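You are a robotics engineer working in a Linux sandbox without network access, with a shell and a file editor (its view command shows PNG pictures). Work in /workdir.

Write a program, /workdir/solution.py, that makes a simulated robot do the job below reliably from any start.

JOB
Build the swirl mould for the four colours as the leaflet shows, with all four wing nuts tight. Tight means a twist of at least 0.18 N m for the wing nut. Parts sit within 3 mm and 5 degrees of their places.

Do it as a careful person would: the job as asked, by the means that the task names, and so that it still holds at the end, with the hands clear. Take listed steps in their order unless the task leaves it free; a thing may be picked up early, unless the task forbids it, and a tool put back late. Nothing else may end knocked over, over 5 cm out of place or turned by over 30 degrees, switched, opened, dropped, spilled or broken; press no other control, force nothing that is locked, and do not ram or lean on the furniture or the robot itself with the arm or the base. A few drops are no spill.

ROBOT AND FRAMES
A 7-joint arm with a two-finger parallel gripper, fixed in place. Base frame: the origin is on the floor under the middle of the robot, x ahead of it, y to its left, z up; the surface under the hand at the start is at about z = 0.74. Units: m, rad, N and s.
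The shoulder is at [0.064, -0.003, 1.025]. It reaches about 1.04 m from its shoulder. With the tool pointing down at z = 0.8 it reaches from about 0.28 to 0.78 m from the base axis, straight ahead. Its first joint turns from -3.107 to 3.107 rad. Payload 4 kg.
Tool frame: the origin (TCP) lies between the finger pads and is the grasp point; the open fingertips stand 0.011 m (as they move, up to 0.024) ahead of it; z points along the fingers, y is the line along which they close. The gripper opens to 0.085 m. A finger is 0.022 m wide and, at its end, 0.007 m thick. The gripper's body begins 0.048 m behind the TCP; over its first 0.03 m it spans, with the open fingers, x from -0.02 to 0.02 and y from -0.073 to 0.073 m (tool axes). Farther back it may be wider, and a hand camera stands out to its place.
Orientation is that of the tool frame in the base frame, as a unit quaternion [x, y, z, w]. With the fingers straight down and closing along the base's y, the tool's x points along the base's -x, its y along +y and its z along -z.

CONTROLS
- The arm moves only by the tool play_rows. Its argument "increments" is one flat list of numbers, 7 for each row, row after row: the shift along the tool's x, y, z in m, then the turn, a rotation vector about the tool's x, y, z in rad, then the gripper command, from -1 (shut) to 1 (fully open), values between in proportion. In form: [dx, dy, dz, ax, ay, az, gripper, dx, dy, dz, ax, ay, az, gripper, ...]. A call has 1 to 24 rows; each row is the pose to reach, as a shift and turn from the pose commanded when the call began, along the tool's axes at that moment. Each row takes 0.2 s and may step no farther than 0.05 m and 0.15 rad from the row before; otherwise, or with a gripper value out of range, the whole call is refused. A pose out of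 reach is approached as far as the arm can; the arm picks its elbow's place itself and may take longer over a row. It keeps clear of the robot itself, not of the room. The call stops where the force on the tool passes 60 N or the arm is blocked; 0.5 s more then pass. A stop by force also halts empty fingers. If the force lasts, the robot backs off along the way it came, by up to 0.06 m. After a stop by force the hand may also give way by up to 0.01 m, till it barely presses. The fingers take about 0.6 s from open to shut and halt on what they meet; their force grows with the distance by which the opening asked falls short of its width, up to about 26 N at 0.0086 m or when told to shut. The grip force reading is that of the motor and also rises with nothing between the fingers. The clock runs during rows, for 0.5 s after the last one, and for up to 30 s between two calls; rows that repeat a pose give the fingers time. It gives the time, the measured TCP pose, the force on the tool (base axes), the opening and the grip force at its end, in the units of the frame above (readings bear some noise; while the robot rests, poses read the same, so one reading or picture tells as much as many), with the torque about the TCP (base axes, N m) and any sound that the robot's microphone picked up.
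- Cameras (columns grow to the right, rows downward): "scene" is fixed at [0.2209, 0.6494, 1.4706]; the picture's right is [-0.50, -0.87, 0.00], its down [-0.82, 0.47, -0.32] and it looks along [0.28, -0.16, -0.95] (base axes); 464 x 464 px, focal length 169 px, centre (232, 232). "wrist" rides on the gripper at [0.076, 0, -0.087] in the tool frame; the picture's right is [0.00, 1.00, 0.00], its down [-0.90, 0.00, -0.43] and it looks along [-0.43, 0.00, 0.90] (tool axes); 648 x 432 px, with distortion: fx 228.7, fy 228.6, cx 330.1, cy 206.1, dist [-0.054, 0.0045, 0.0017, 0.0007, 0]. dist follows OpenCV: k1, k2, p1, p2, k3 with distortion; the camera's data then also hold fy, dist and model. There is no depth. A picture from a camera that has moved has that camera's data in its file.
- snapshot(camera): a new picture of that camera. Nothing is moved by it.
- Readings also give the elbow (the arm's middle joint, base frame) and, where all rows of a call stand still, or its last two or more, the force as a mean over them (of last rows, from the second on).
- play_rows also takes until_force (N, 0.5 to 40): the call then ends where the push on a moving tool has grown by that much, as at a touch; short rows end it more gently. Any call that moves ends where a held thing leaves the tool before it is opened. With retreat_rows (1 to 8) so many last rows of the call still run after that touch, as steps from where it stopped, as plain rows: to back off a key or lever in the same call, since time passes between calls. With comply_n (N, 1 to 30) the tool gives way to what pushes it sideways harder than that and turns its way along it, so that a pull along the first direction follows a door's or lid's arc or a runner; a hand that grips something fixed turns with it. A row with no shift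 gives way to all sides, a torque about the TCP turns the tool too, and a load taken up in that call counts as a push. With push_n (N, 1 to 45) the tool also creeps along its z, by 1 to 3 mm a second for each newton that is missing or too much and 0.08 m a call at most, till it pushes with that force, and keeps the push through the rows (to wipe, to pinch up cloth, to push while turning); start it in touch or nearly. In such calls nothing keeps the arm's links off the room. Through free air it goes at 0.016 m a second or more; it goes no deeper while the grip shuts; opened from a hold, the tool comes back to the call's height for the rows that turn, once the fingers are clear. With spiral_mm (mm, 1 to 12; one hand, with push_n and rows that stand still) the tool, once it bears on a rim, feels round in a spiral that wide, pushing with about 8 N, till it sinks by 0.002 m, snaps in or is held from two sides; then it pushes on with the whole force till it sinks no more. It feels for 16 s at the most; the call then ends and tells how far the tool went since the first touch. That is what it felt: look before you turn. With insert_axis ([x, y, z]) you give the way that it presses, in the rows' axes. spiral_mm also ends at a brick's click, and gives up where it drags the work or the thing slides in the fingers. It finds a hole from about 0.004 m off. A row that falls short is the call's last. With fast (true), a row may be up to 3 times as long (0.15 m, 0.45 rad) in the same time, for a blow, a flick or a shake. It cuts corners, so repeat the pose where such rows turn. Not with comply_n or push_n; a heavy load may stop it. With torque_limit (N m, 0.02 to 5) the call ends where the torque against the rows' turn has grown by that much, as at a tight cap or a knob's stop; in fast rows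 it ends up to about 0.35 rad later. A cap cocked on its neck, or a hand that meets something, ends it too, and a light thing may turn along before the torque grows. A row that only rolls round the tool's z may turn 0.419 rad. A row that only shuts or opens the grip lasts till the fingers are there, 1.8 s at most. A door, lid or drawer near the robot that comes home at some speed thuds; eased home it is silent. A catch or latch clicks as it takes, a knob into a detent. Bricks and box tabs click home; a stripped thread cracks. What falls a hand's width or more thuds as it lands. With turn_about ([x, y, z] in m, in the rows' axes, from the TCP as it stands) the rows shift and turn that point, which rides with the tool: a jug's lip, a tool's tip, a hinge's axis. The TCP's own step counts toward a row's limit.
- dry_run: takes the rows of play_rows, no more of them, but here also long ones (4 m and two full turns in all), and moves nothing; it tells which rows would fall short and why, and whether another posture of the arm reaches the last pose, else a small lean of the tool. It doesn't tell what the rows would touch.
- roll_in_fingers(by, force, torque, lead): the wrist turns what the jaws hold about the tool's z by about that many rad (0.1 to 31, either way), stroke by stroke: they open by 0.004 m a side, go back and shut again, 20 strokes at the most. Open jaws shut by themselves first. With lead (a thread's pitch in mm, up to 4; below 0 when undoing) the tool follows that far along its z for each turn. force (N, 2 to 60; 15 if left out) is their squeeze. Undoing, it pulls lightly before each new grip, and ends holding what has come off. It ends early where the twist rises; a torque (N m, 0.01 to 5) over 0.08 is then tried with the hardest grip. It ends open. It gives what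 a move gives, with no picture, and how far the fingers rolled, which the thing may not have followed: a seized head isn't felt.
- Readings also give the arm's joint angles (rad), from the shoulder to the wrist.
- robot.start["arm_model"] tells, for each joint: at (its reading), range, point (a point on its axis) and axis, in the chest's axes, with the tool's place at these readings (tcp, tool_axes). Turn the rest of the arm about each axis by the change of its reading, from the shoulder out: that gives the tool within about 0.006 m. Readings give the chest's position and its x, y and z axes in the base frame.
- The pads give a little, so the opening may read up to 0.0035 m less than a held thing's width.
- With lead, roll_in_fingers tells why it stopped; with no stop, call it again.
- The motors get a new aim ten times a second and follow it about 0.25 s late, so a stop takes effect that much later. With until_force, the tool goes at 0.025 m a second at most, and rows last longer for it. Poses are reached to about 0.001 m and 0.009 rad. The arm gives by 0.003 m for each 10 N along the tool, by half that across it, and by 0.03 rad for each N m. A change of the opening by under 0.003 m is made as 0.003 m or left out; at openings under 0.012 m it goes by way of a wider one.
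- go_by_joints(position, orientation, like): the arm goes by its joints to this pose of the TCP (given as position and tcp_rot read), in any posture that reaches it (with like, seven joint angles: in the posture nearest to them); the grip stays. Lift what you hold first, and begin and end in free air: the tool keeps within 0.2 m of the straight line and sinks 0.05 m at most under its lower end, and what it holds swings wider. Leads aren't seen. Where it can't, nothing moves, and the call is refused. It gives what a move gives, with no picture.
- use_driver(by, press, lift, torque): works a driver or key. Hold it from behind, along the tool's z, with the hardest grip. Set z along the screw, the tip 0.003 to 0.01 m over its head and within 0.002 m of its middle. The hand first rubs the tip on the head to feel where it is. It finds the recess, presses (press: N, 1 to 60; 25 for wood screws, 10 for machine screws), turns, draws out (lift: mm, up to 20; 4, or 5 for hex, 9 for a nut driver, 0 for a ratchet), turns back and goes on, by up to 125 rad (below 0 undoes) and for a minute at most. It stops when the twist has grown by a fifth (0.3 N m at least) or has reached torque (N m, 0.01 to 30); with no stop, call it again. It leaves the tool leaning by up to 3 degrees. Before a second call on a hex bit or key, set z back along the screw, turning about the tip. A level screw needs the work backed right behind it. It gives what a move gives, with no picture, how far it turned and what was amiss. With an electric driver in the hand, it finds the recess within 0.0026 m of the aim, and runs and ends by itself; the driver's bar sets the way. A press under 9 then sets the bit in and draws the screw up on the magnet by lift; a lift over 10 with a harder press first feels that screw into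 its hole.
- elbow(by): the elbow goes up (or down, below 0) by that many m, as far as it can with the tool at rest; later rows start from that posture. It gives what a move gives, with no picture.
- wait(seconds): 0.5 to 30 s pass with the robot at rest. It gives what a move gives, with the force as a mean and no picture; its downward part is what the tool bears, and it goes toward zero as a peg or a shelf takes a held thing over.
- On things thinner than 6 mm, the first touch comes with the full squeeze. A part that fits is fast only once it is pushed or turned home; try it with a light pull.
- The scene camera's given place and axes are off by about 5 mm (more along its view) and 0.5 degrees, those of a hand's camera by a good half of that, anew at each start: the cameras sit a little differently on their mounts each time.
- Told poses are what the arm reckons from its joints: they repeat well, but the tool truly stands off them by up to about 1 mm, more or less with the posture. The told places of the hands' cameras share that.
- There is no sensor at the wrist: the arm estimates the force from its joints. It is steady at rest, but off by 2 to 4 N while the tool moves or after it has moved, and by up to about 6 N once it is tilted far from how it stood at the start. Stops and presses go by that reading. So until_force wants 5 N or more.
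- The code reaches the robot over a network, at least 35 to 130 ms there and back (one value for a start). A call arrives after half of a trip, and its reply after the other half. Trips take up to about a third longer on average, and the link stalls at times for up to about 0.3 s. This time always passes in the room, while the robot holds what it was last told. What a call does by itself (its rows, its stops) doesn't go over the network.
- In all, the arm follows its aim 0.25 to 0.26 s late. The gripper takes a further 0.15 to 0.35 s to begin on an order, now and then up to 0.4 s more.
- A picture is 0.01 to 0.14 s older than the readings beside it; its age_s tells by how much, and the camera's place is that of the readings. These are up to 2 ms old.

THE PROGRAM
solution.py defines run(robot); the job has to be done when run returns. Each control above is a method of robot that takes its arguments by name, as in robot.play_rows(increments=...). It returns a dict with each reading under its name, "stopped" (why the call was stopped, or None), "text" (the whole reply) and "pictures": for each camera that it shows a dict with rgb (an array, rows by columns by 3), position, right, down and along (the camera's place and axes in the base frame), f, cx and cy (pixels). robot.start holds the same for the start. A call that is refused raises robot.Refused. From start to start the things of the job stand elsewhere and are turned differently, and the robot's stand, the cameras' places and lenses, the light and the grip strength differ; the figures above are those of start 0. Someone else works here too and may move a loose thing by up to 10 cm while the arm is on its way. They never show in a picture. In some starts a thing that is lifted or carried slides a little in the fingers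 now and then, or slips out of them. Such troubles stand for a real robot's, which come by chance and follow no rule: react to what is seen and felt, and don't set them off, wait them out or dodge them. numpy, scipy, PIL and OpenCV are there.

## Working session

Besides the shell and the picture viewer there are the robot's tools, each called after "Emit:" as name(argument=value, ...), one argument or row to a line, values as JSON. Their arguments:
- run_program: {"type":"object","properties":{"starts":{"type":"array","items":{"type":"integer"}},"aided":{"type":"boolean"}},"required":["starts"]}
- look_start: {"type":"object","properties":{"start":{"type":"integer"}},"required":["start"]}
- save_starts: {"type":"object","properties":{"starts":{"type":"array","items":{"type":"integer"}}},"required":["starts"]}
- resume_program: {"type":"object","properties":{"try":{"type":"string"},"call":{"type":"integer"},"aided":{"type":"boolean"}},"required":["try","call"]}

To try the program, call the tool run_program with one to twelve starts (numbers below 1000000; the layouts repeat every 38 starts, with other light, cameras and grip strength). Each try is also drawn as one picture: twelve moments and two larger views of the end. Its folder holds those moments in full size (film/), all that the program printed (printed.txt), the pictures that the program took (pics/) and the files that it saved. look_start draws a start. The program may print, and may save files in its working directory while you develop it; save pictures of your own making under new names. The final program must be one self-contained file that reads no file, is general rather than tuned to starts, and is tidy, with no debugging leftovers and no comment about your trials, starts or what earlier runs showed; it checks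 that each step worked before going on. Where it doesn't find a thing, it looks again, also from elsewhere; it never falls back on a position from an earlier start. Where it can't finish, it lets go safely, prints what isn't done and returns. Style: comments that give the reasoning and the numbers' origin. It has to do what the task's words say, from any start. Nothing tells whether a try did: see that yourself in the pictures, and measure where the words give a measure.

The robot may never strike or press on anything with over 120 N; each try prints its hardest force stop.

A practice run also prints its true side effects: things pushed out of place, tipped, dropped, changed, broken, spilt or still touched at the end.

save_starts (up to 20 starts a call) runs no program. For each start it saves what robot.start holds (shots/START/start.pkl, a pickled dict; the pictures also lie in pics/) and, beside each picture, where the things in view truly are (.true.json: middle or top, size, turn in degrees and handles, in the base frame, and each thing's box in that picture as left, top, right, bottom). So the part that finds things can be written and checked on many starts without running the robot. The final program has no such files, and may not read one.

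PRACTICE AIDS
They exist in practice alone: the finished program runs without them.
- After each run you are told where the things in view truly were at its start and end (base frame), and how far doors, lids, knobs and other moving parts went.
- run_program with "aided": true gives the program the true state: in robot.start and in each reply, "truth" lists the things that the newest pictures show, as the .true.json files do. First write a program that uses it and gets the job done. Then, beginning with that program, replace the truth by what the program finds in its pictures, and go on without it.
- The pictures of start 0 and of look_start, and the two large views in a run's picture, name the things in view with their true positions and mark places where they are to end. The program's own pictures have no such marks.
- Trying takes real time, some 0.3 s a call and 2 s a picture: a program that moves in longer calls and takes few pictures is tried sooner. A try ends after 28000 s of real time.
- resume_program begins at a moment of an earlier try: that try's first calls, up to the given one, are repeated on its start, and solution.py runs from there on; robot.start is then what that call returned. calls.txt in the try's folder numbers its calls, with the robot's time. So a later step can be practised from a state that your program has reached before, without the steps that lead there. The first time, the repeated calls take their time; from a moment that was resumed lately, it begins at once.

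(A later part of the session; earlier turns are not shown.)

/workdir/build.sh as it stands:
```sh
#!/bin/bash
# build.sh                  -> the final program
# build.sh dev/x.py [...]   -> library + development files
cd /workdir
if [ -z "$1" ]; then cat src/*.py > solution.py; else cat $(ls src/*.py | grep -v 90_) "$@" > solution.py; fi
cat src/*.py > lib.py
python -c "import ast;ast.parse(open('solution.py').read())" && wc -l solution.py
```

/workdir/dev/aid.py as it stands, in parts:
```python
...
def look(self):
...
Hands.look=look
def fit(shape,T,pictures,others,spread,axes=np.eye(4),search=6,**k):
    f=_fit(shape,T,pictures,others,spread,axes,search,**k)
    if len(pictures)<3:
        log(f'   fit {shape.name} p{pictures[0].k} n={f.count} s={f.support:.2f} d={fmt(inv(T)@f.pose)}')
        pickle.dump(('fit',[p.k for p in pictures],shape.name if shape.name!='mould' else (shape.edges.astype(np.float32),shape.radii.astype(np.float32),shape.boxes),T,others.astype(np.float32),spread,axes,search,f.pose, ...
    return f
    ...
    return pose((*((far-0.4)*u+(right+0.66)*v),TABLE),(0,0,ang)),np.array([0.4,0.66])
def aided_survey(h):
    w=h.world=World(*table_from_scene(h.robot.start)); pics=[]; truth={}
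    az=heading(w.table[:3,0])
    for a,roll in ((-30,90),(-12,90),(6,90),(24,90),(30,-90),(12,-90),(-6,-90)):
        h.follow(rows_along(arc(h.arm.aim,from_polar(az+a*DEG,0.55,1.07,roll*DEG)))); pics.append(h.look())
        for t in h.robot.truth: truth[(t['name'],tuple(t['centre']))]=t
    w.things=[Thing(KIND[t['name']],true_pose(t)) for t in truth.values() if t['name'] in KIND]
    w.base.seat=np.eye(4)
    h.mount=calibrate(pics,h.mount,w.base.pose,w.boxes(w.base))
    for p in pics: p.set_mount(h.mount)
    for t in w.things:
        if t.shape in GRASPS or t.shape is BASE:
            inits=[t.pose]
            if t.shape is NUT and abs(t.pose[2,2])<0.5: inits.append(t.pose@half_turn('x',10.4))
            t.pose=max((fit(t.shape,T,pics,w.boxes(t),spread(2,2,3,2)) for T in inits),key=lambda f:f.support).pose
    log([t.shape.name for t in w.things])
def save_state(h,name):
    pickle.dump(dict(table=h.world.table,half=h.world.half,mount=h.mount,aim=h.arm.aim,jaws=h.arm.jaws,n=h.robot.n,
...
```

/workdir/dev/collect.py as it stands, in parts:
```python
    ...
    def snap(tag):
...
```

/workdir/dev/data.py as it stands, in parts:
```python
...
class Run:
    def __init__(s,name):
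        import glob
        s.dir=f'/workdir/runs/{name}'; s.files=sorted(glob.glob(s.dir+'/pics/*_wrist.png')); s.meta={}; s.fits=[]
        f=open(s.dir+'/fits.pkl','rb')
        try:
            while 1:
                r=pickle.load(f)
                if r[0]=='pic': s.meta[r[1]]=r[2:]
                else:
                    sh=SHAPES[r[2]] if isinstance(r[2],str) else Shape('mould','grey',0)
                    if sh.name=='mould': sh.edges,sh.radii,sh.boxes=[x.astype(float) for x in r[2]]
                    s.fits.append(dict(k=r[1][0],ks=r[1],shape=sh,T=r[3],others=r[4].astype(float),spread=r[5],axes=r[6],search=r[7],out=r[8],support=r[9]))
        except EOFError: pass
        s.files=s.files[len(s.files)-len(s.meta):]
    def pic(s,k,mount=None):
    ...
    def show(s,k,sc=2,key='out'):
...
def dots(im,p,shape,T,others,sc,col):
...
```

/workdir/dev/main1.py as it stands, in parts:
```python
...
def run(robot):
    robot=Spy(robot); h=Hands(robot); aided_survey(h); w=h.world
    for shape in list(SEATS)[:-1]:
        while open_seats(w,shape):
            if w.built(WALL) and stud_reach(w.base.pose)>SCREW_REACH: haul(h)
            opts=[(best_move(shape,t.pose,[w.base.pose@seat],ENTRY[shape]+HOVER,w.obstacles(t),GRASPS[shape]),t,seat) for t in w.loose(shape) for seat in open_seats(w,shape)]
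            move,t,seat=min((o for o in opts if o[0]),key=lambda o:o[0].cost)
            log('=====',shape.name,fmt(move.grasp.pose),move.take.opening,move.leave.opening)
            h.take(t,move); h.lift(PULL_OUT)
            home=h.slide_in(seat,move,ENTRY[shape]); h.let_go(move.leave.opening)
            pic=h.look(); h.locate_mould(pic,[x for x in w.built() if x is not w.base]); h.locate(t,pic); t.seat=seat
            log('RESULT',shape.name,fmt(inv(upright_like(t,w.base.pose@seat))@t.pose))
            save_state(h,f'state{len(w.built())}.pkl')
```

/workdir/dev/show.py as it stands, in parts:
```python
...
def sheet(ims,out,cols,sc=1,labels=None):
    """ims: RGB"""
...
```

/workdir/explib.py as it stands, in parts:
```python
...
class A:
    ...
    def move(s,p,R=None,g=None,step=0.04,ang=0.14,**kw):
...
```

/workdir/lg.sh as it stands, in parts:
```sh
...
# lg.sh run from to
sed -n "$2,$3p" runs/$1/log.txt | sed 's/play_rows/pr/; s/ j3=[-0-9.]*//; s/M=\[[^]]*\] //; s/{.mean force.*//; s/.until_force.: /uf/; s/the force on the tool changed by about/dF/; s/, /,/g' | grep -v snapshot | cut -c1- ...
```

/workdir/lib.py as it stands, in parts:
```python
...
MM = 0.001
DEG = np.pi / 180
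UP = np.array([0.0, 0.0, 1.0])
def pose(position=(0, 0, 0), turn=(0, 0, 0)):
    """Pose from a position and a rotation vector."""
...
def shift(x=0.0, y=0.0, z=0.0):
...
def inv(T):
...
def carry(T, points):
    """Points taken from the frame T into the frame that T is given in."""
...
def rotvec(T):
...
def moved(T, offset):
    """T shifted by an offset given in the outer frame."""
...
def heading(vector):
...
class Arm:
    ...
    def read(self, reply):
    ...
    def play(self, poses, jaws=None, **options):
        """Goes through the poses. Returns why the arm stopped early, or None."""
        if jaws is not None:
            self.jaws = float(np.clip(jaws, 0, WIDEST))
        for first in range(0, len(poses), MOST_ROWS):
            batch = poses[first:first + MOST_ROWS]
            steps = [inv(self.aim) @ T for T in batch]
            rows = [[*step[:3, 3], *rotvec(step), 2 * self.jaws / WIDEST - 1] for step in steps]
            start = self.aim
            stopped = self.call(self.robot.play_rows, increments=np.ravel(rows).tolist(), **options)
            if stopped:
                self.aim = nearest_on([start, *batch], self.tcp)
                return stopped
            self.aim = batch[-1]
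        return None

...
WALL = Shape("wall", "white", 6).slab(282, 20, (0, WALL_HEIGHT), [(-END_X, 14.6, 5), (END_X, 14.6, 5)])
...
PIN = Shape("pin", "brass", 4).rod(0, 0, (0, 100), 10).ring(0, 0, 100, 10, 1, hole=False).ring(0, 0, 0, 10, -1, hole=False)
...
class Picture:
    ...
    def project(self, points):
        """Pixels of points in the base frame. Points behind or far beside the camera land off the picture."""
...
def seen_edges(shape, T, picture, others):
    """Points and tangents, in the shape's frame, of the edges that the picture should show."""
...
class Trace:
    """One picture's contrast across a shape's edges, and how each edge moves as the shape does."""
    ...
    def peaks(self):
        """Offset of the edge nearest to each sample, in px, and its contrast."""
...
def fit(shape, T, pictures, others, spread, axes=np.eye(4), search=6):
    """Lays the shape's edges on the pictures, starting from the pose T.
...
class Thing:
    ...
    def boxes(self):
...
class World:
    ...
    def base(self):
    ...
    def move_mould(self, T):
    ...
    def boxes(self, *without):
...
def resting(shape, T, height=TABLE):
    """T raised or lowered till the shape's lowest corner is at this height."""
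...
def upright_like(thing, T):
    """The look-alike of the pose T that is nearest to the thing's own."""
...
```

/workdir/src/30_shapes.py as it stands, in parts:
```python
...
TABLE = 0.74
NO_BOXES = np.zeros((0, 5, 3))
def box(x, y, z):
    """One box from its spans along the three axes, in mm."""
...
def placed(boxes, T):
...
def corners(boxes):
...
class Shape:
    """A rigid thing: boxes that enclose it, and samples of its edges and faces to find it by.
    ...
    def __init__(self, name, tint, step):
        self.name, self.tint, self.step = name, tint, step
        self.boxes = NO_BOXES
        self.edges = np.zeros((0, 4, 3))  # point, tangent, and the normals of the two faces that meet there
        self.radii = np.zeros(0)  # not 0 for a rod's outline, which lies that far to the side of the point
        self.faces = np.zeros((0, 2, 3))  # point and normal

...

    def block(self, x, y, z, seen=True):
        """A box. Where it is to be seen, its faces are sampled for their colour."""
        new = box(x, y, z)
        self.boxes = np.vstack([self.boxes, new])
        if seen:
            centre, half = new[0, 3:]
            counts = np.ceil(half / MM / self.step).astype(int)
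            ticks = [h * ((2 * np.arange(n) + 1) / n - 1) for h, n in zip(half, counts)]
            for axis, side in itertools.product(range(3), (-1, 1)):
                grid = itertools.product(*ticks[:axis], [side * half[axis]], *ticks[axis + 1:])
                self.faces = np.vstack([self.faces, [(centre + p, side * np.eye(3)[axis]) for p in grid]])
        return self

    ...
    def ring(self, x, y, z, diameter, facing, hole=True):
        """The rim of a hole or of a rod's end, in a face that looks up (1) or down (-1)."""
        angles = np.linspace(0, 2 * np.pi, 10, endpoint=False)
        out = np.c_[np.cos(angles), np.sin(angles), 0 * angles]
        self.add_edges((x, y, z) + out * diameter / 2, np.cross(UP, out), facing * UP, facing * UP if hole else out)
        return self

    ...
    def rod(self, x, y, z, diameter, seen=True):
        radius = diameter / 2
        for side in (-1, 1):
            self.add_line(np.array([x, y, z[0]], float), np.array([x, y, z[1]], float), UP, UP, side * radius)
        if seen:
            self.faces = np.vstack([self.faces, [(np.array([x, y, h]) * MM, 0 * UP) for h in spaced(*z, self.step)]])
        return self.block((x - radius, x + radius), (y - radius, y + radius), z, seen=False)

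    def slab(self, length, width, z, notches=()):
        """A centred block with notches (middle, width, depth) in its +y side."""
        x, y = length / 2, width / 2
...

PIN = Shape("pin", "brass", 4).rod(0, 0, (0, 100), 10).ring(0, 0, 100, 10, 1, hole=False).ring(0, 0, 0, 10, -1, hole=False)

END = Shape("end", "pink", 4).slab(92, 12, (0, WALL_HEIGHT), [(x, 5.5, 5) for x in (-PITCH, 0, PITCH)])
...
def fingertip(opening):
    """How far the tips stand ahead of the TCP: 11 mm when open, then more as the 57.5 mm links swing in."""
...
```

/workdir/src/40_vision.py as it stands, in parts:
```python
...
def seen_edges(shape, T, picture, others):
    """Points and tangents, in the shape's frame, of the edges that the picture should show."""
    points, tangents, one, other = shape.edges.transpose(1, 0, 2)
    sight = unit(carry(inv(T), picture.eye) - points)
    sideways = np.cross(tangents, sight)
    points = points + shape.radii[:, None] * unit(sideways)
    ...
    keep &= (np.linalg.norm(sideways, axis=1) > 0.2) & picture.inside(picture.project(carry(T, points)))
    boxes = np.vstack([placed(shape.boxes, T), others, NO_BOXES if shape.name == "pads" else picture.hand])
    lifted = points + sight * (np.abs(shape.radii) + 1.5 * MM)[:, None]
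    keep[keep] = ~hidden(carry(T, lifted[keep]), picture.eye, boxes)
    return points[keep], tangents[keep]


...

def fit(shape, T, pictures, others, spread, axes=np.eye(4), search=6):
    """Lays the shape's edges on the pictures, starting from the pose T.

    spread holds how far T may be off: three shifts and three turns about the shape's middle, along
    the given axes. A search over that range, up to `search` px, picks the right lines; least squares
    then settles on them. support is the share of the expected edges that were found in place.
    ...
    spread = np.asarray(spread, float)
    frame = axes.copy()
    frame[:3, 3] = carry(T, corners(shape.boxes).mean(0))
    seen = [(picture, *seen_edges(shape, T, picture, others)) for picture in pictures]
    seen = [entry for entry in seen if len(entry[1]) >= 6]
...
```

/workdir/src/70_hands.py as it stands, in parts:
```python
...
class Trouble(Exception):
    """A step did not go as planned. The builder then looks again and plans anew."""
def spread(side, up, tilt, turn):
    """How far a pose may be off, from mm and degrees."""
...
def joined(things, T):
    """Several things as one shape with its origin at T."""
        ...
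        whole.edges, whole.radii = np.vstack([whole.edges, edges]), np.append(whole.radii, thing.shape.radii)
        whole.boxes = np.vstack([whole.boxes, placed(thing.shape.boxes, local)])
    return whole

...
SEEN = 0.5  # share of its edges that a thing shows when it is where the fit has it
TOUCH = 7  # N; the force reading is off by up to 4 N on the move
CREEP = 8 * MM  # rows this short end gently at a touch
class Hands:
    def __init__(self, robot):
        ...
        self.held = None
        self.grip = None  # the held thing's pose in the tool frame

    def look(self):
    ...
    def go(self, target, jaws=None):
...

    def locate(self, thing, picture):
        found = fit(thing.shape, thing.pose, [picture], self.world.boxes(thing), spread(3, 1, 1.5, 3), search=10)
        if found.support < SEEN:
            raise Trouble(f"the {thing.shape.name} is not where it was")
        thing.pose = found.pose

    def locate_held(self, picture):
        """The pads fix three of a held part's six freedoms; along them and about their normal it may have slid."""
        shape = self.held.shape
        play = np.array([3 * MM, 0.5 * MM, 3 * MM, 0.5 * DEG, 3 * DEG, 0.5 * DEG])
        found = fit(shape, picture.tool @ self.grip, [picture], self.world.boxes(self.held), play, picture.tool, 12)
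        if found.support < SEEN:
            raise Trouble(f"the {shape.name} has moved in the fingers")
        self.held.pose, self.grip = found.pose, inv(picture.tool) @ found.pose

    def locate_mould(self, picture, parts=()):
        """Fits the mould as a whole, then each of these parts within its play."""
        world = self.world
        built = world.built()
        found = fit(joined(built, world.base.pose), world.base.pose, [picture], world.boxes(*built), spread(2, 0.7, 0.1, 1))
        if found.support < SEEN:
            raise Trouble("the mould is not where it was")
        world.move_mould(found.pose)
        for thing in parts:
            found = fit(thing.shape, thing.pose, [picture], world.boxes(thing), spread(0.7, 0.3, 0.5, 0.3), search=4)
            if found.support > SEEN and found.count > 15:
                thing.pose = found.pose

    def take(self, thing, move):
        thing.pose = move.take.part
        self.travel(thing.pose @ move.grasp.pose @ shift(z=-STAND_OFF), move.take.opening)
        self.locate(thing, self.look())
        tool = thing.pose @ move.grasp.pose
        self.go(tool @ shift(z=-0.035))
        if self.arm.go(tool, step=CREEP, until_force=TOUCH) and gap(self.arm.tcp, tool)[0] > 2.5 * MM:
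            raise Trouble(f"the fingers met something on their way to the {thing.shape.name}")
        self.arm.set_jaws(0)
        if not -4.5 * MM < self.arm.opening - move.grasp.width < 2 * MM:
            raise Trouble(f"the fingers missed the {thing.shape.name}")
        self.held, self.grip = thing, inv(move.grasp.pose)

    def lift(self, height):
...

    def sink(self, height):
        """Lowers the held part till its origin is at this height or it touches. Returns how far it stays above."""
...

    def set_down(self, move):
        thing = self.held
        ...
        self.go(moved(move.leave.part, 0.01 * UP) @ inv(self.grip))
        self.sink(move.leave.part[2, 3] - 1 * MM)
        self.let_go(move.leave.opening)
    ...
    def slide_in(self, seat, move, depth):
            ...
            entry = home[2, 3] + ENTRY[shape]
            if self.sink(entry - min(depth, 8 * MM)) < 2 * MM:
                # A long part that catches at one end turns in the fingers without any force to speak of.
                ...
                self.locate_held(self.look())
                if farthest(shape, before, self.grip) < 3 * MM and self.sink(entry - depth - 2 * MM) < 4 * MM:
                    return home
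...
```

Emit:
run_program(
  starts=[0],
  aided=true,
)

```text
start 0: the program crashed; ended at 152 s after 125 calls; force stops 0; side effects: swirl pin0 is still touched; picture: runs/014_start0/film.png
truly, at the start (base frame, m): mould base middle [0.511, 0.451, 0.796], turned 126.0 degrees; brass pin middle [0.161, 0.432, 0.798], turned -52.0 degrees; brass pin middle [0.208, 0.469, 0.798], turned -52.0 degrees; long mould wall middle [0.077, 0.659, 0.782], turned 15.0 degrees; long mould wall middle [0.215, 0.617, 0.783], turned 45.0 degrees; slotted mould end middle [0.155, 0.504, 0.783], turned 38.0 degrees; slotted mould end middle [0.273, 0.596, 0.783], turned 38.0 degrees; divider middle [0.642, 0.13, 0.796], turned 45.0 degrees; divider middle [0.669, 0.103, 0.796], turned -135.0 degrees; divider middle [0.696, 0.076, 0.796], turned 45.0 degrees; spacer comb middle [0.342, 0.305, 0.754], turned 164.0 degrees; clamp bar middle [0.605, 0.266, 0.76], turned -45.0 degrees; clamp bar middle [0.651, 0.22, 0.76], turned -45.0 degrees; wing nut middle [0.391, 0.164, 0.747], turned 158.0 degrees; wing nut middle [0.574, 0.161, 0.755], turned -156.0 degrees; wing nut middle [0.404, 0.219, 0.747], turned 117.0 degrees
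truly, at the end (base frame, m): mould base middle [0.491, 0.434, 0.796], turned 134.0 degrees; brass pin middle [0.457, 0.395, 0.897], turned 134.0 degrees; long mould wall middle [0.529, 0.469, 0.795], turned 134.0 degrees; long mould wall middle [0.453, 0.397, 0.795], turned -46.0 degrees; slotted mould end middle [0.155, 0.504, 0.783], turned 38.0 degrees; slotted mould end middle [0.273, 0.596, 0.783], turned 38.0 degrees; divider middle [0.642, 0.13, 0.796], turned 45.0 degrees; divider middle [0.669, 0.103, 0.796], turned -135.0 degrees; divider middle [0.696, 0.076, 0.796], turned 45.0 degrees; spacer comb middle [0.342, 0.305, 0.754], turned 164.0 degrees; wing nut middle [0.391, 0.164, 0.747], turned 158.0 degrees; wing nut middle [0.404, 0.219, 0.747], turned 117.0 degrees; wing nut middle [0.466, 0.27, 0.747], turned -92.0 degrees; swirl mould leaflet middle [0.648, 0.608, 0.873], turned -47.0 degrees; divider board middle [0.623, 0.149, 0.753], turned -45.0 degrees; mould wall board middle [0.193, 0.577, 0.756], turned -52.0 degrees
Traceback (most recent call last):
  File "solution.py", line 1253, in run
    home=h.slide_in(seat,move,ENTRY[shape]); h.let_go(move.leave.opening)
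  File "solution.py", line 1143, in slide_in
    home = self.line_up(seat, same, self.world.base.pose[:3, :3] @ (x, y, 0) * 0.9 * MM)
  File "solution.py", line 1120, in line_up
    self.locate_mould(picture, guides)
    ~~~~~~~~~~~~~~~~~^^^^^^^^^^^^^^^^^
  File "solution.py", line 1069, in locate_mould
    raise Trouble("the mould is not where it was")
<run_path>.Trouble: the mould is not where it was
```

```bash
cd /workdir; grep -E "RESULT|STATE|fit pin" runs/014_start0/log.txt | tail -n +3 | head -14; cat > dev/t10.py <<'E'
from data import *
r=Run('014_start0')
F=[f for f in r.fits if f['shape'] is PIN]
ims=[]
for f in F[:5]:
    p=r.pic(f['k']); u=p.project(carry(f['T'],(0,0,0.05))).astype(int); sc=6
    im=cv2.resize(p.rgb,None,fx=sc,fy=sc,interpolation=cv2.INTER_CUBIC).clip(0,255).astype(np.uint8)
    a=im.copy(); dots(im,p,PIN,f['T'],f['others'],sc,(255,0,0)); dots(im,p,PIN,f['out'],f['others'],sc,(0,255,255))
    s=np.s_[(u[1]-60)*sc:(u[1]+70)*sc,(u[0]-26)*sc:(u[0]+26)*sc]
    ims+=[im[s]]
    if len(ims)==2: ims+=[a[s]]
sheet(ims,'/workdir/v/a.png',6)
E
python dev/t10.py
```

```text
RESULT wall [-1.8, -2.5, 1.6] [-0.36, 0.35, -0.04]
STATE state3.pkl after call 61
   fit pin p21 n=34 s=0.71 d=[0.7, 2.1, 0.0] [1.24, 0.03, 0.02]
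   fit pin p22 n=44 s=0.61 d=[0.3, -1.3, -0.2] [-0.55, -1.57, -0.01]
   fit pin p23 n=32 s=0.81 d=[-3.1, -0.7, -0.1] [-0.44, 1.91, 0.04]
   fit pin p24 n=32 s=0.84 d=[-2.5, -0.3, -0.8] [-0.26, 1.91, 0.04]
   fit pin p25 n=31 s=0.84 d=[-2.7, 0.0, -0.7] [-0.01, 1.95, 0.04]
   fit pin p26 n=31 s=0.74 d=[-2.8, 0.9, -0.9] [0.11, 2.92, 0.06]
   fit pin p27 n=34 s=0.74 d=[-3.2, 0.6, -1.0] [0.25, 2.33, 0.03]
   fit pin p28 n=34 s=0.65 d=[-3.1, 0.2, -0.6] [0.14, 2.15, 0.03]
   fit pin p29 n=41 s=0.66 d=[4.2, 0.2, 0.1] [0.35, -2.14, -0.02]
   fit pin p30 n=56 s=0.71 d=[3.6, 0.2, -1.6] [0.08, -1.34, -0.0]
   fit pin p31 n=52 s=0.79 d=[5.1, 0.3, -0.8] [0.16, -2.51, 0.0]
   fit pin p32 n=51 s=0.80 d=[1.6, 0.3, -0.6] [0.32, -0.57, 0.0]
```

View /workdir/v/a.png

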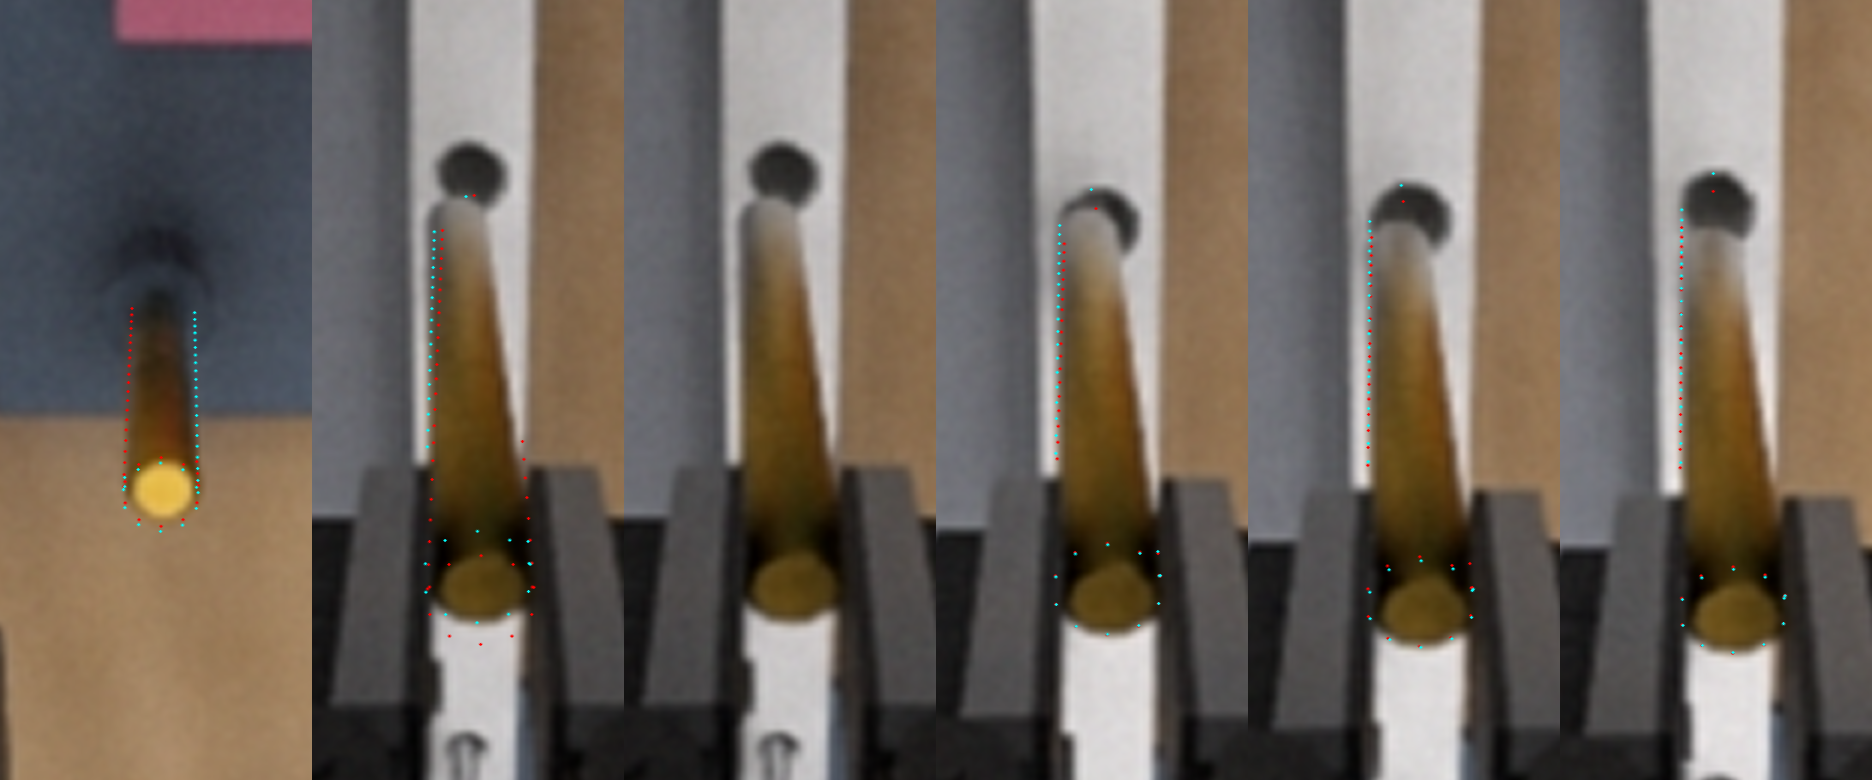

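```bash
cd /workdir && grep -E "RESULT|fit (mould|wall) p" runs/014_start0/log.txt | head -32 | cut -c1-100; cat > dev/t10.py <<'E'
from data import *
r=Run('014_start0')
sheet([r.show(20,3)[:1000]],'/workdir/v/a.png',1)
E
python dev/t10.py
```

```text
   fit wall p8 n=96 s=0.95 d=[-0.2, -0.1, 1.4] [-0.04, -0.0, 0.04]
   fit wall p9 n=56 s=0.71 d=[-0.6, -0.1, 0.7] [0.05, 0.64, 0.03]
   fit mould p9 n=85 s=0.95 d=[0.4, 0.2, 0.0] [0.0, 0.01, -0.05]
   fit wall p10 n=56 s=0.77 d=[-0.2, 0.0, 0.3] [-0.01, 0.26, -0.01]
   fit mould p10 n=83 s=0.94 d=[0.1, 0.1, 0.2] [-0.0, -0.0, 0.01]
   fit wall p11 n=56 s=0.75 d=[-0.3, -0.0, 0.0] [0.02, -0.02, 0.02]
   fit mould p11 n=83 s=0.94 d=[-0.1, 0.1, -0.1] [0.01, 0.01, 0.03]
   fit wall p12 n=56 s=0.75 d=[-0.0, 0.0, -0.5] [-0.01, 0.07, 0.02]
   fit mould p13 n=69 s=0.99 d=[0.1, -0.2, 0.1] [-0.0, -0.01, -0.01]
   fit wall p13 n=92 s=0.96 d=[0.5, 0.3, -0.2] [-0.11, 0.09, 0.17]
RESULT wall [0.3, 0.5, 1.5] [-0.1, 0.09, 0.04]
   fit wall p14 n=92 s=0.93 d=[0.2, -0.1, -0.1] [-0.02, -0.13, -0.08]
   fit mould p15 n=183 s=0.91 d=[0.2, -0.3, -0.1] [-0.1, 0.03, 0.03]
   fit wall p15 n=91 s=0.92 d=[-0.3, -0.0, 0.0] [0.02, -0.18, -0.01]
   fit wall p16 n=112 s=0.90 d=[0.2, -0.2, 0.8] [0.15, -0.42, -0.31]
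   fit wall p17 n=58 s=0.72 d=[0.6, -0.0, 0.8] [0.04, -0.09, 0.05]
   fit mould p17 n=172 s=0.72 d=[0.3, 0.5, -0.5] [0.06, 0.0, -0.02]
   fit wall p18 n=57 s=0.72 d=[-0.3, -0.0, 0.3] [0.03, -0.24, -0.04]
   fit mould p18 n=159 s=0.75 d=[-0.2, 0.2, -0.2] [0.06, 0.0, -0.09]
   fit wall p19 n=57 s=0.70 d=[0.3, 0.1, -0.0] [-0.07, -0.14, -0.07]
   fit mould p20 n=135 s=0.81 d=[1.6, 0.6, -0.7] [0.07, -0.02, 0.1]
   fit wall p20 n=128 s=0.84 d=[0.0, -0.4, -0.0] [-0.49, -0.03, -0.04]
   fit wall p20 n=105 s=0.96 d=[-1.1, -0.3, -0.7] [0.01, 0.96, 0.11]
RESULT wall [-1.8, -2.5, 1.6] [-0.36, 0.35, -0.04]
   fit mould p22 n=393 s=0.75 d=[-0.3, -0.9, -0.4] [0.03, -0.04, -0.08]
   fit wall p22 n=189 s=0.87 d=[0.3, 0.5, 0.0] [0.42, -0.15, -0.02]
   fit wall p22 n=106 s=0.92 d=[-0.4, 0.0, 0.1] [-0.0, 0.19, 0.01]
   fit mould p23 n=364 s=0.79 d=[-0.5, 0.5, -0.5] [0.03, 0.01, 0.12]
   fit wall p23 n=176 s=0.85 d=[0.2, 0.3, 0.0] [0.15, 0.07, -0.01]
   fit wall p23 n=107 s=0.92 d=[-0.2, 0.0, 0.1] [-0.01, 0.15, -0.02]
   fit mould p24 n=363 s=0.80 d=[-0.1, -0.4, 0.7] [0.04, 0.02, -0.04]
   fit wall p24 n=179 s=0.83 d=[0.1, -0.0, 0.0] [-0.03, 0.05, -0.02]
```

View /workdir/v/a.png

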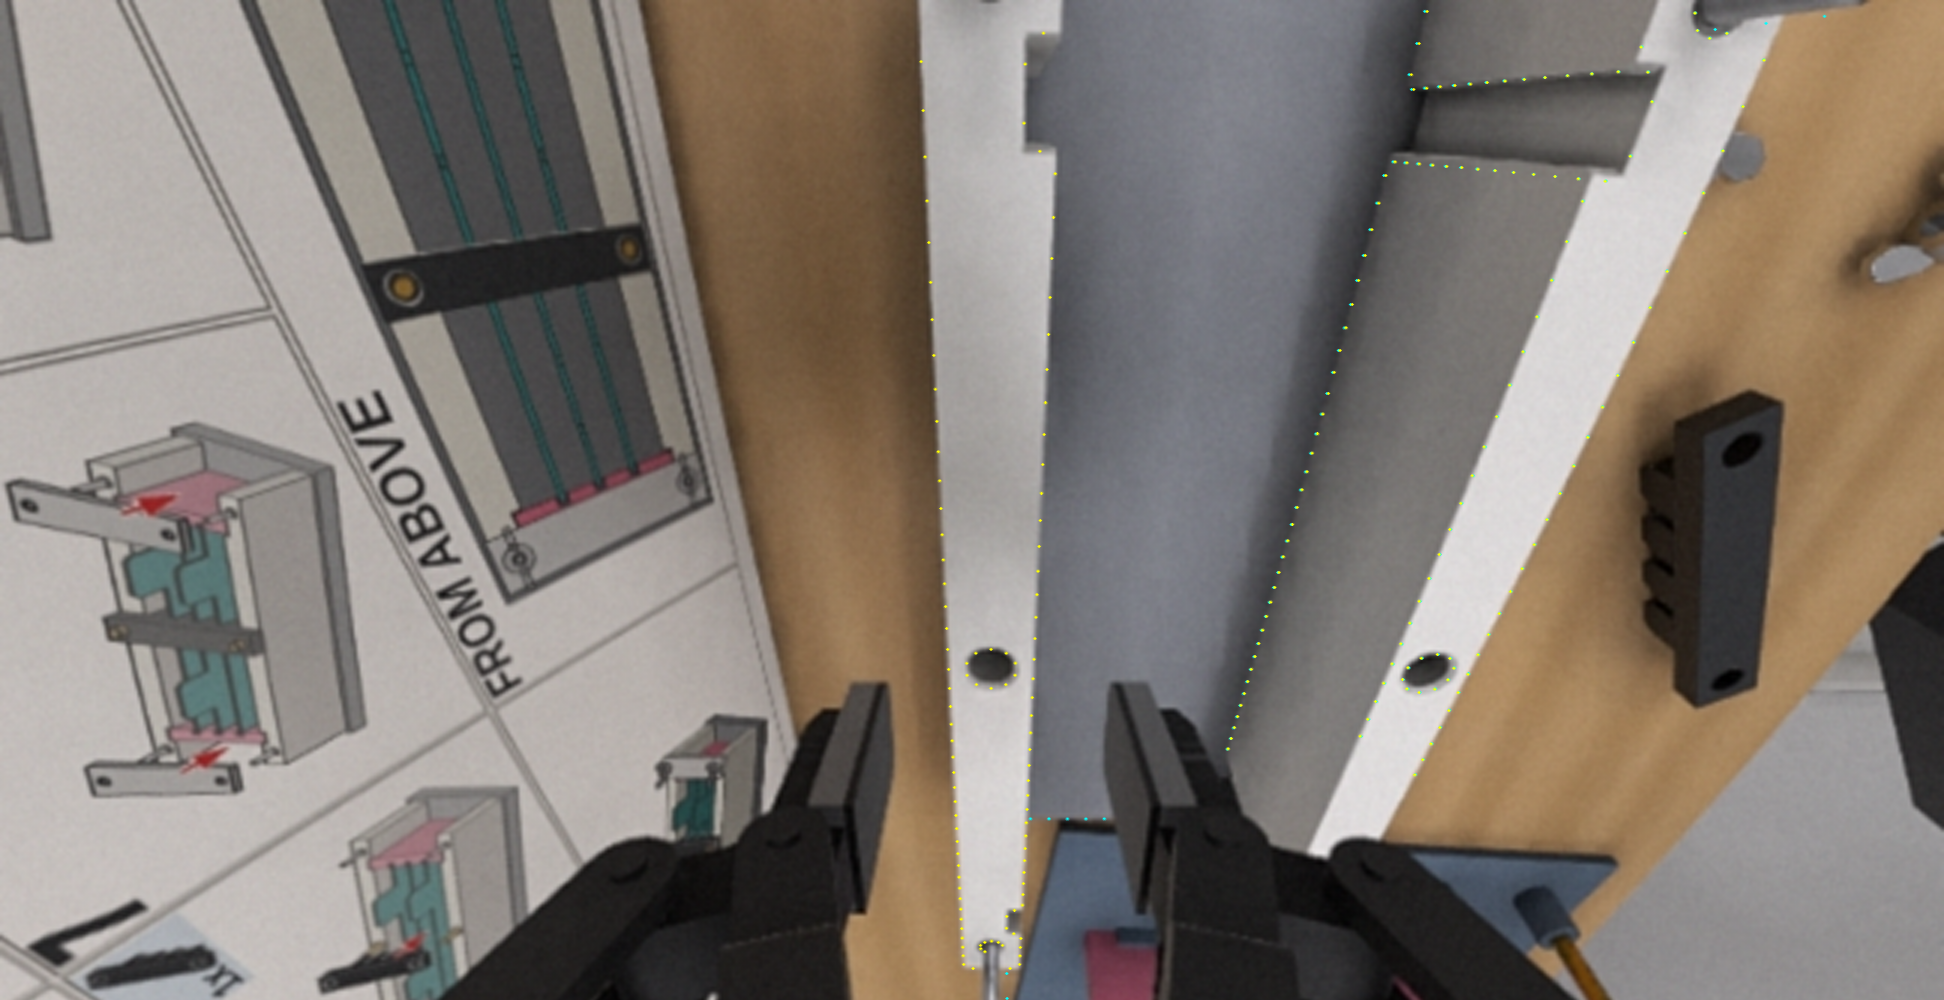

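```bash
cd /workdir && cat > dev/t11.py <<'E'
from data import *
r=Run('014_start0')
# wall on its board, seen from above at stand-off (p8), in the mould (p13,p14); survey pictures too
for g in (0.6,1,1.5,2.2):
    row=[]
    for k,z in ((8,0.748),(13,0.760),(14,0.760)):
        f=[f for f in r.fits if f['k']==k and f['shape'] is WALL][0]; p=r.pic(k); p.rgb=255*(p.rgb/255)**g
        T=pose((*f['out'][:2,3],z),(0,0,heading(f['out'][:3,0])))
        T=fit(WALL,T,[p],f['others'],[2e-3,2e-3,1e-6,1e-6,1e-6,0.01],search=0).pose
        P,D=seen_edges(WALL,T,p,f['others']); L=Trace(p,carry(T,P),D@T[:3,:3].T,T,1.5); off,c=L.peaks()
        for s in (-1,1):
            m=(abs(P[:,1]-s*0.01)<1e-4)&(abs(P[:,2]-0.07)<1e-4)&(abs(D[:,0])>0.9)
            row.append(np.median(off[m]/L.rates[m,1])*s*1000)
    print(g,np.round(row,3))
p=r.pic(8); print(p.rgb[100,300:360,1])
E
python dev/t11.py
```

```text
0.6 [0.148 0.133 0.079 0.074 0.086 0.067]
1 [ 0.06   0.046 -0.005  0.034  0.018  0.017]
1.5 [-0.032 -0.039 -0.056 -0.047 -0.059 -0.043]
2.2 [-0.139 -0.154 -0.131 -0.12  -0.168 -0.161]
[ 58.  58.  55.  56.  55.  53.  50.  50.  49.  48.  48.  44.  38.  87. 174. 189. 187. 186. 185. 186. 185. 186. 187. 186. 186. 185. 187. 189. 186. 188. 187. 186. 188. 187. 187. 188. 187. 190. 187.
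 186. 190. 192. 192. 194. 194. 192. 193. 193. 175. 110.  73.  71.  74.  77.  76.  78.  78.  75.  77.  78.]
```

```bash
cd /workdir && python - <<'E'
s=open('src/30_shapes.py').read()
s=s.replace('''        self.boxes = NO_BOXES
''','''        self.boxes = NO_BOXES
        self.cores = NO_BOXES  # boxes that hide its own edges: those of a rod lie inside it
''')
s=s.replace('''    def block(self, x, y, z, seen=True):
        """A box. Where it is to be seen, its faces are sampled for their colour."""
        new = box(x, y, z)
        self.boxes = np.vstack([self.boxes, new])
''','''    def block(self, x, y, z, seen=True):
        """A box. Where it is to be seen, its faces are sampled for their colour."""
        new = box(x, y, z)
        self.boxes, self.cores = np.vstack([self.boxes, new]), np.vstack([self.cores, new])
''')
s=s.replace('''        angles = np.linspace(0, 2 * np.pi, 10, endpoint=False)''','''        angles = np.linspace(0, 2 * np.pi, max(10, round(6 * diameter / self.step)), endpoint=False)''')
s=s.replace('''        return self.block((x - radius, x + radius), (y - radius, y + radius), z, seen=False)
''','''        self.block((x - radius, x + radius), (y - radius, y + radius), z, seen=False)
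        self.cores[-1, 4, :2] *= 0.7
        return self
''')
s=s.replace('''PIN = Shape("pin", "brass", 4).rod(0, 0, (0, 100), 10).ring(0, 0, 100, 10, 1, hole=False).ring(0, 0, 0, 10, -1, hole=False)
''','''PIN = Shape("pin", "brass", 3).rod(0, 0, (0, 100), 10)
for z, facing in ((0, -1), (100, 1)):  # both ends are chamfered by 1 mm
    PIN.ring(0, 0, z, 8, facing).ring(0, 0, z - facing, 10, facing, hole=False)
''')
open('src/30_shapes.py','w').write(s)
s=open('src/40_vision.py').read()
s=s.replace("boxes = np.vstack([placed(shape.boxes, T), others, NO_BOXES","boxes = np.vstack([placed(shape.cores, T), others, NO_BOXES")
s=s.replace("lifted = points + sight * (np.abs(shape.radii) + 1.5 * MM)[:, None]","lifted = points + 1.5 * MM * sight")
open('src/40_vision.py','w').write(s)

s=open('src/70_hands.py').read()
s=s.replace('''        whole.boxes = np.vstack([whole.boxes, placed(thing.shape.boxes, local)])
''','''        whole.boxes = whole.cores = np.vstack([whole.cores, placed(thing.shape.cores, local)])
''')
old=s[s.index('    def locate(self, thing, picture):'):s.index('    def take(self')]
s=s.replace(old,'''    def locate(self, thing, picture):
        """One picture tells little of depth, so the thing keeps its height and tilt."""
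        found = fit(thing.shape, thing.pose, [picture], self.world.boxes(thing), spread(3, 0.2, 0.2, 3), search=10)
        if found.support < SEEN:
            raise Trouble(f"the {thing.shape.name} is not where it was")
        thing.pose = found.pose

    def locate_held(self, picture):
        """A held part sits as it was taken, unless the picture agrees clearly better with its having slid."""
        shape, others = self.held.shape, self.world.boxes(self.held)
        pads_at = picture.tool @ shift(z=fingertip(picture.opening) - 8 * MM)

        def attempt(slide, turn, search):
            play = [slide * MM, 0.3 * MM, slide * MM, 0.4 * DEG, turn * DEG, 0.4 * DEG]
            return fit(shape, picture.tool @ self.taken, [picture], others, play, pads_at, search)

        found, slid = attempt(0.6, 0.3, 4), attempt(3, 3, 14)
        if slid.support > found.support + 0.1:
            found, self.taken = slid, inv(picture.tool) @ slid.pose
        if found.support < SEEN:
            raise Trouble(f"the {shape.name} has moved in the fingers")
        self.held.pose, self.grip = found.pose, inv(picture.tool) @ found.pose

    def locate_mould(self, picture, parts=()):
        """Fits the mould as a whole, then each of these parts within its play."""
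        world = self.world
        built = world.built()
        T = pose((*world.base.pose[:2, 3], TABLE), heading(world.base.pose[:3, 0]) * UP)
        found = fit(joined(built, world.base.pose), T, [picture], world.boxes(*built), spread(2, 0.4, 0.05, 1))
        if found.support < SEEN:
            raise Trouble("the mould is not where it was")
        world.move_mould(found.pose)
        for thing in parts:
            T = upright_like(thing, world.base.pose @ thing.seat)
            found = fit(thing.shape, T, [picture], world.boxes(thing), spread(0.7, 0.05, 0.05, 0.4), search=4)
            if found.support > SEEN and found.count > 15:
                thing.pose = found.pose

''')
s=s.replace('''        self.held, self.grip = thing, inv(move.grasp.pose)
''','''        # The pads square the part up; along them it stays where the arm found it.
        off = inv(self.arm.tcp) @ tool
        self.held = thing
        self.grip = self.taken = pose(off[:3, 3] * (1, 0, 1), rotvec(off) * (0, 1, 0)) @ inv(move.grasp.pose)
''')
s=s.replace('''        self.grip = None  # the held thing's pose in the tool frame
''','''        self.grip = self.taken = None  # the held thing's pose in the tool frame: as last seen, and as taken
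''')
old=s[s.index('    def sink(self'):s.index('    def set_down(')]
s=s.replace(old,'''    def sink(self, height, pushes=1):
        """Lowers the held part's origin to a height, pushing on past so many touches. Tells if it got there."""
        for _ in range(pushes):
            above = (self.arm.tcp @ self.grip)[2, 3] - height
            self.arm.go(moved(self.arm.aim, -(above + 1.5 * MM) * UP), step=CREEP, until_force=TOUCH)
            if (self.arm.tcp @ self.grip)[2, 3] < height + 2 * MM:
                return True
        return False

''')
s=s.replace("self.sink(move.leave.part[2, 3] - 1 * MM)","self.sink(move.leave.part[2, 3])")
s=s.replace("if self.sink(entry - min(depth, 8 * MM)) < 2 * MM:","if self.sink(entry - min(depth, 7 * MM)):")
s=s.replace("and self.sink(entry - depth - 2 * MM) < 4 * MM:","and self.sink(entry - depth, 3):")
open('src/70_hands.py','w').write(s)

s=open('src/40_vision.py').read()
s=s.replace('''    spread holds how far T may be off: three shifts and three turns about the shape's middle, along
    the given axes. A search''','''    spread holds how far T may be off: three shifts and three turns in the given frame, or else
    about the shape's middle. A search''')
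s=s.replace('''def fit(shape, T, pictures, others, spread, axes=np.eye(4), search=6):''','''def fit(shape, T, pictures, others, spread, frame=None, search=6):''')
s=s.replace('''    frame = axes.copy()
    frame[:3, 3] = carry(T, corners(shape.boxes).mean(0))
''','''    if frame is None:
        frame = pose(carry(T, corners(shape.boxes).mean(0)))
''')
open('src/40_vision.py','w').write(s)
s=open('dev/aid.py').read()
s=s.replace("axes=np.eye(4)","axes=None").replace("shape.radii.astype(np.float32),shape.boxes)","shape.radii.astype(np.float32),shape.cores)")
s=s.replace('''key=lambda f:f.support).pose
''','''key=lambda f:f.support).pose
            t.pose=snap(t.shape,t.pose)
''')
s=s.replace('def aided_survey','''def snap(shape,T):
    k=np.argmax(abs(T[2,:3])); ax=T[:3,k]*np.sign(T[2,k])
    if ax[2]<np.cos(2.5*DEG): return T
    c=carry(T,corners(shape.boxes).mean(0)); U=pose(c,np.cross(ax,UP))@pose(-c)@T
    low=corners(placed(shape.boxes,U))[:,2].min()-TABLE; lev=round(low/0.008)*0.008
    return resting(shape,U,TABLE+lev) if abs(lev-low)<0.003 else T
def aided_survey''')
open('dev/aid.py','w').write(s)
s=open('dev/data.py').read()
s=s.replace("sh.edges,sh.radii,sh.boxes=[x.astype(float) for x in r[2]]","sh.edges,sh.radii,sh.boxes=[x.astype(float) for x in r[2]]; sh.cores=sh.boxes")
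open('dev/data.py','w').write(s)
s=open('dev/main1.py').read()
s=s.replace('''            pic=h.look(); h.locate_mould(pic,[x for x in w.built() if x is not w.base]); h.locate(t,pic); t.seat=seat
''','''            t.seat=seat; t.pose=home; pic=h.look(); h.locate_mould(pic,[x for x in w.built() if x is not w.base])
''')
open('dev/main1.py','w').write(s)
E
./build.sh dev/aid.py dev/main1.py
```

```text
1284 solution.py
```

Emit:
run_program(
  starts=[0],
  aided=true,
)

```text
start 0: the program ran to its end; ended at 358 s after 236 calls; force stops 0; side effects: none; picture: runs/015_start0/film.png
truly, at the start (base frame, m): mould base middle [0.511, 0.451, 0.796], turned 126.0 degrees; brass pin middle [0.161, 0.432, 0.798], turned -52.0 degrees; brass pin middle [0.208, 0.469, 0.798], turned -52.0 degrees; long mould wall middle [0.077, 0.659, 0.782], turned 15.0 degrees; long mould wall middle [0.215, 0.617, 0.783], turned 45.0 degrees; slotted mould end middle [0.155, 0.504, 0.783], turned 38.0 degrees; slotted mould end middle [0.273, 0.596, 0.783], turned 38.0 degrees; divider middle [0.642, 0.13, 0.796], turned 45.0 degrees; divider middle [0.669, 0.103, 0.796], turned -135.0 degrees; divider middle [0.696, 0.076, 0.796], turned 45.0 degrees; spacer comb middle [0.342, 0.305, 0.754], turned 164.0 degrees; clamp bar middle [0.605, 0.266, 0.76], turned -45.0 degrees; clamp bar middle [0.651, 0.22, 0.76], turned -45.0 degrees; wing nut middle [0.391, 0.164, 0.747], turned 158.0 degrees; wing nut middle [0.574, 0.161, 0.755], turned -156.0 degrees; wing nut middle [0.404, 0.219, 0.747], turned 117.0 degrees
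truly, at the end (base frame, m): mould base middle [0.494, 0.429, 0.796], turned 132.0 degrees; brass pin middle [0.533, 0.464, 0.798], turned 43.0 degrees; brass pin middle [0.456, 0.394, 0.798], turned 132.0 degrees; long mould wall middle [0.534, 0.464, 0.795], turned 132.0 degrees; long mould wall middle [0.456, 0.394, 0.795], turned -48.0 degrees; slotted mould end middle [0.569, 0.347, 0.795], turned 42.0 degrees; slotted mould end middle [0.42, 0.51, 0.795], turned -138.0 degrees; divider middle [0.509, 0.443, 0.808], turned 132.0 degrees; divider middle [0.495, 0.429, 0.808], turned -48.0 degrees; divider middle [0.479, 0.415, 0.808], turned 133.0 degrees; spacer comb middle [0.495, 0.43, 0.828], turned -138.0 degrees; clamp bar middle [0.41, 0.522, 0.834], turned -47.0 degrees; clamp bar middle [0.58, 0.336, 0.834], turned -48.0 degrees; wing nut middle [0.575, 0.161, 0.755], turned -156.0 degrees; wing nut middle [0.466, 0.27, 0.747], turned -92.0 degrees; mould wall board middle [0.193, 0.577, 0.756], turned -52.0 degrees
```

```bash
cd /workdir; grep -E "RESULT|STATE|stopped|=====" runs/015_start0/log.txt | sed 's/play_rows/pr/; s/ j3=[-0-9.]*//; s/M=\[[^]]*\] //; s/the force on the tool changed by about/dF/; s/, /,/g; s/{.until_force.: 7}//; s/op=.*stopped in//' | cut -c1-110; cat > dev/t10.py <<'E'
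from data import *
r=Run('015_start0')
k=max(r.meta)
sheet([r.show(j,1.5)[:480] for j in (k,k-2,k-10,k-12,k-15,k-17)],'/workdir/v/a.png',2)
E
python dev/t10.py
```

```text
===== wall [-0.0,0.0,63.2] [180.0,0.0,0.0] 0.041999999999999996 0.041999999999999996
RESULT wall [-0.3,0.0,0.0] [-0.0,0.0,0.02]
STATE state2.pkl after call 31
===== wall [-1.4,0.0,63.1] [0.0,170.0,0.0] 0.041999999999999996 0.041999999999999996
RESULT wall [-0.2,-0.1,-0.0] [0.0,0.01,0.01]
STATE state3.pkl after call 59
===== pin [-0.0,0.0,114.4] [0.0,180.0,0.0] 0.032 0.032
RESULT pin [-0.7,0.0,-0.0] [-0.0,-0.0,-0.0]
STATE state4.pkl after call 78
===== pin [3.4,0.0,114.1] [-179.32,-0.0,15.69] 0.032 0.032
RESULT pin [0.9,-0.1,-0.0] [0.0,0.0,0.0]
STATE state5.pkl after call 95
===== end [-0.0,0.0,69.4] [180.0,0.0,0.0] 0.034 0.034
RESULT end [-0.2,-0.3,0.0] [0.0,-0.0,-0.15]
STATE state6.pkl after call 111
===== end [-0.0,0.0,69.4] [0.0,180.0,0.0] 0.034 0.034
RESULT end [-0.1,-0.1,0.0] [0.0,-0.0,0.06]
STATE state7.pkl after call 129
===== divider [58.0,0.0,97.2] [180.0,0.0,0.0] 0.024999999999999998 0.024999999999999998
RESULT divider [0.1,0.3,0.0] [-0.0,0.0,0.11]
STATE state8.pkl after call 146
===== divider [58.0,0.0,97.2] [0.0,180.0,0.0] 0.024999999999999998 0.024999999999999998
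RESULT divider [0.1,0.3,0.0] [-0.0,-0.0,-0.04]
STATE state9.pkl after call 169
===== divider [55.7,0.0,97.0] [179.32,0.0,15.69] 0.024999999999999998 0.024999999999999998
RESULT divider [0.1,-0.2,0.0] [0.0,0.0,0.17]
STATE state10.pkl after call 185
===== comb [-0.0,0.0,42.7] [0.0,180.0,0.0] 0.044 0.036
RESULT comb [-0.5,-0.7,0.0] [0.0,-0.0,0.19]
STATE state11.pkl after call 202
===== bar [-0.0,0.0,29.1] [0.0,180.0,0.0] 0.052 0.052
RESULT bar [-0.1,-0.1,-0.0] [0.0,0.0,-0.02]
STATE state12.pkl after call 219
===== bar [42.6,0.0,27.6] [-0.0,-160.0,-0.0] 0.038 0.052
RESULT bar [-0.5,-0.2,-0.0] [-0.0,-0.0,0.08]
STATE state13.pkl after call 236
```

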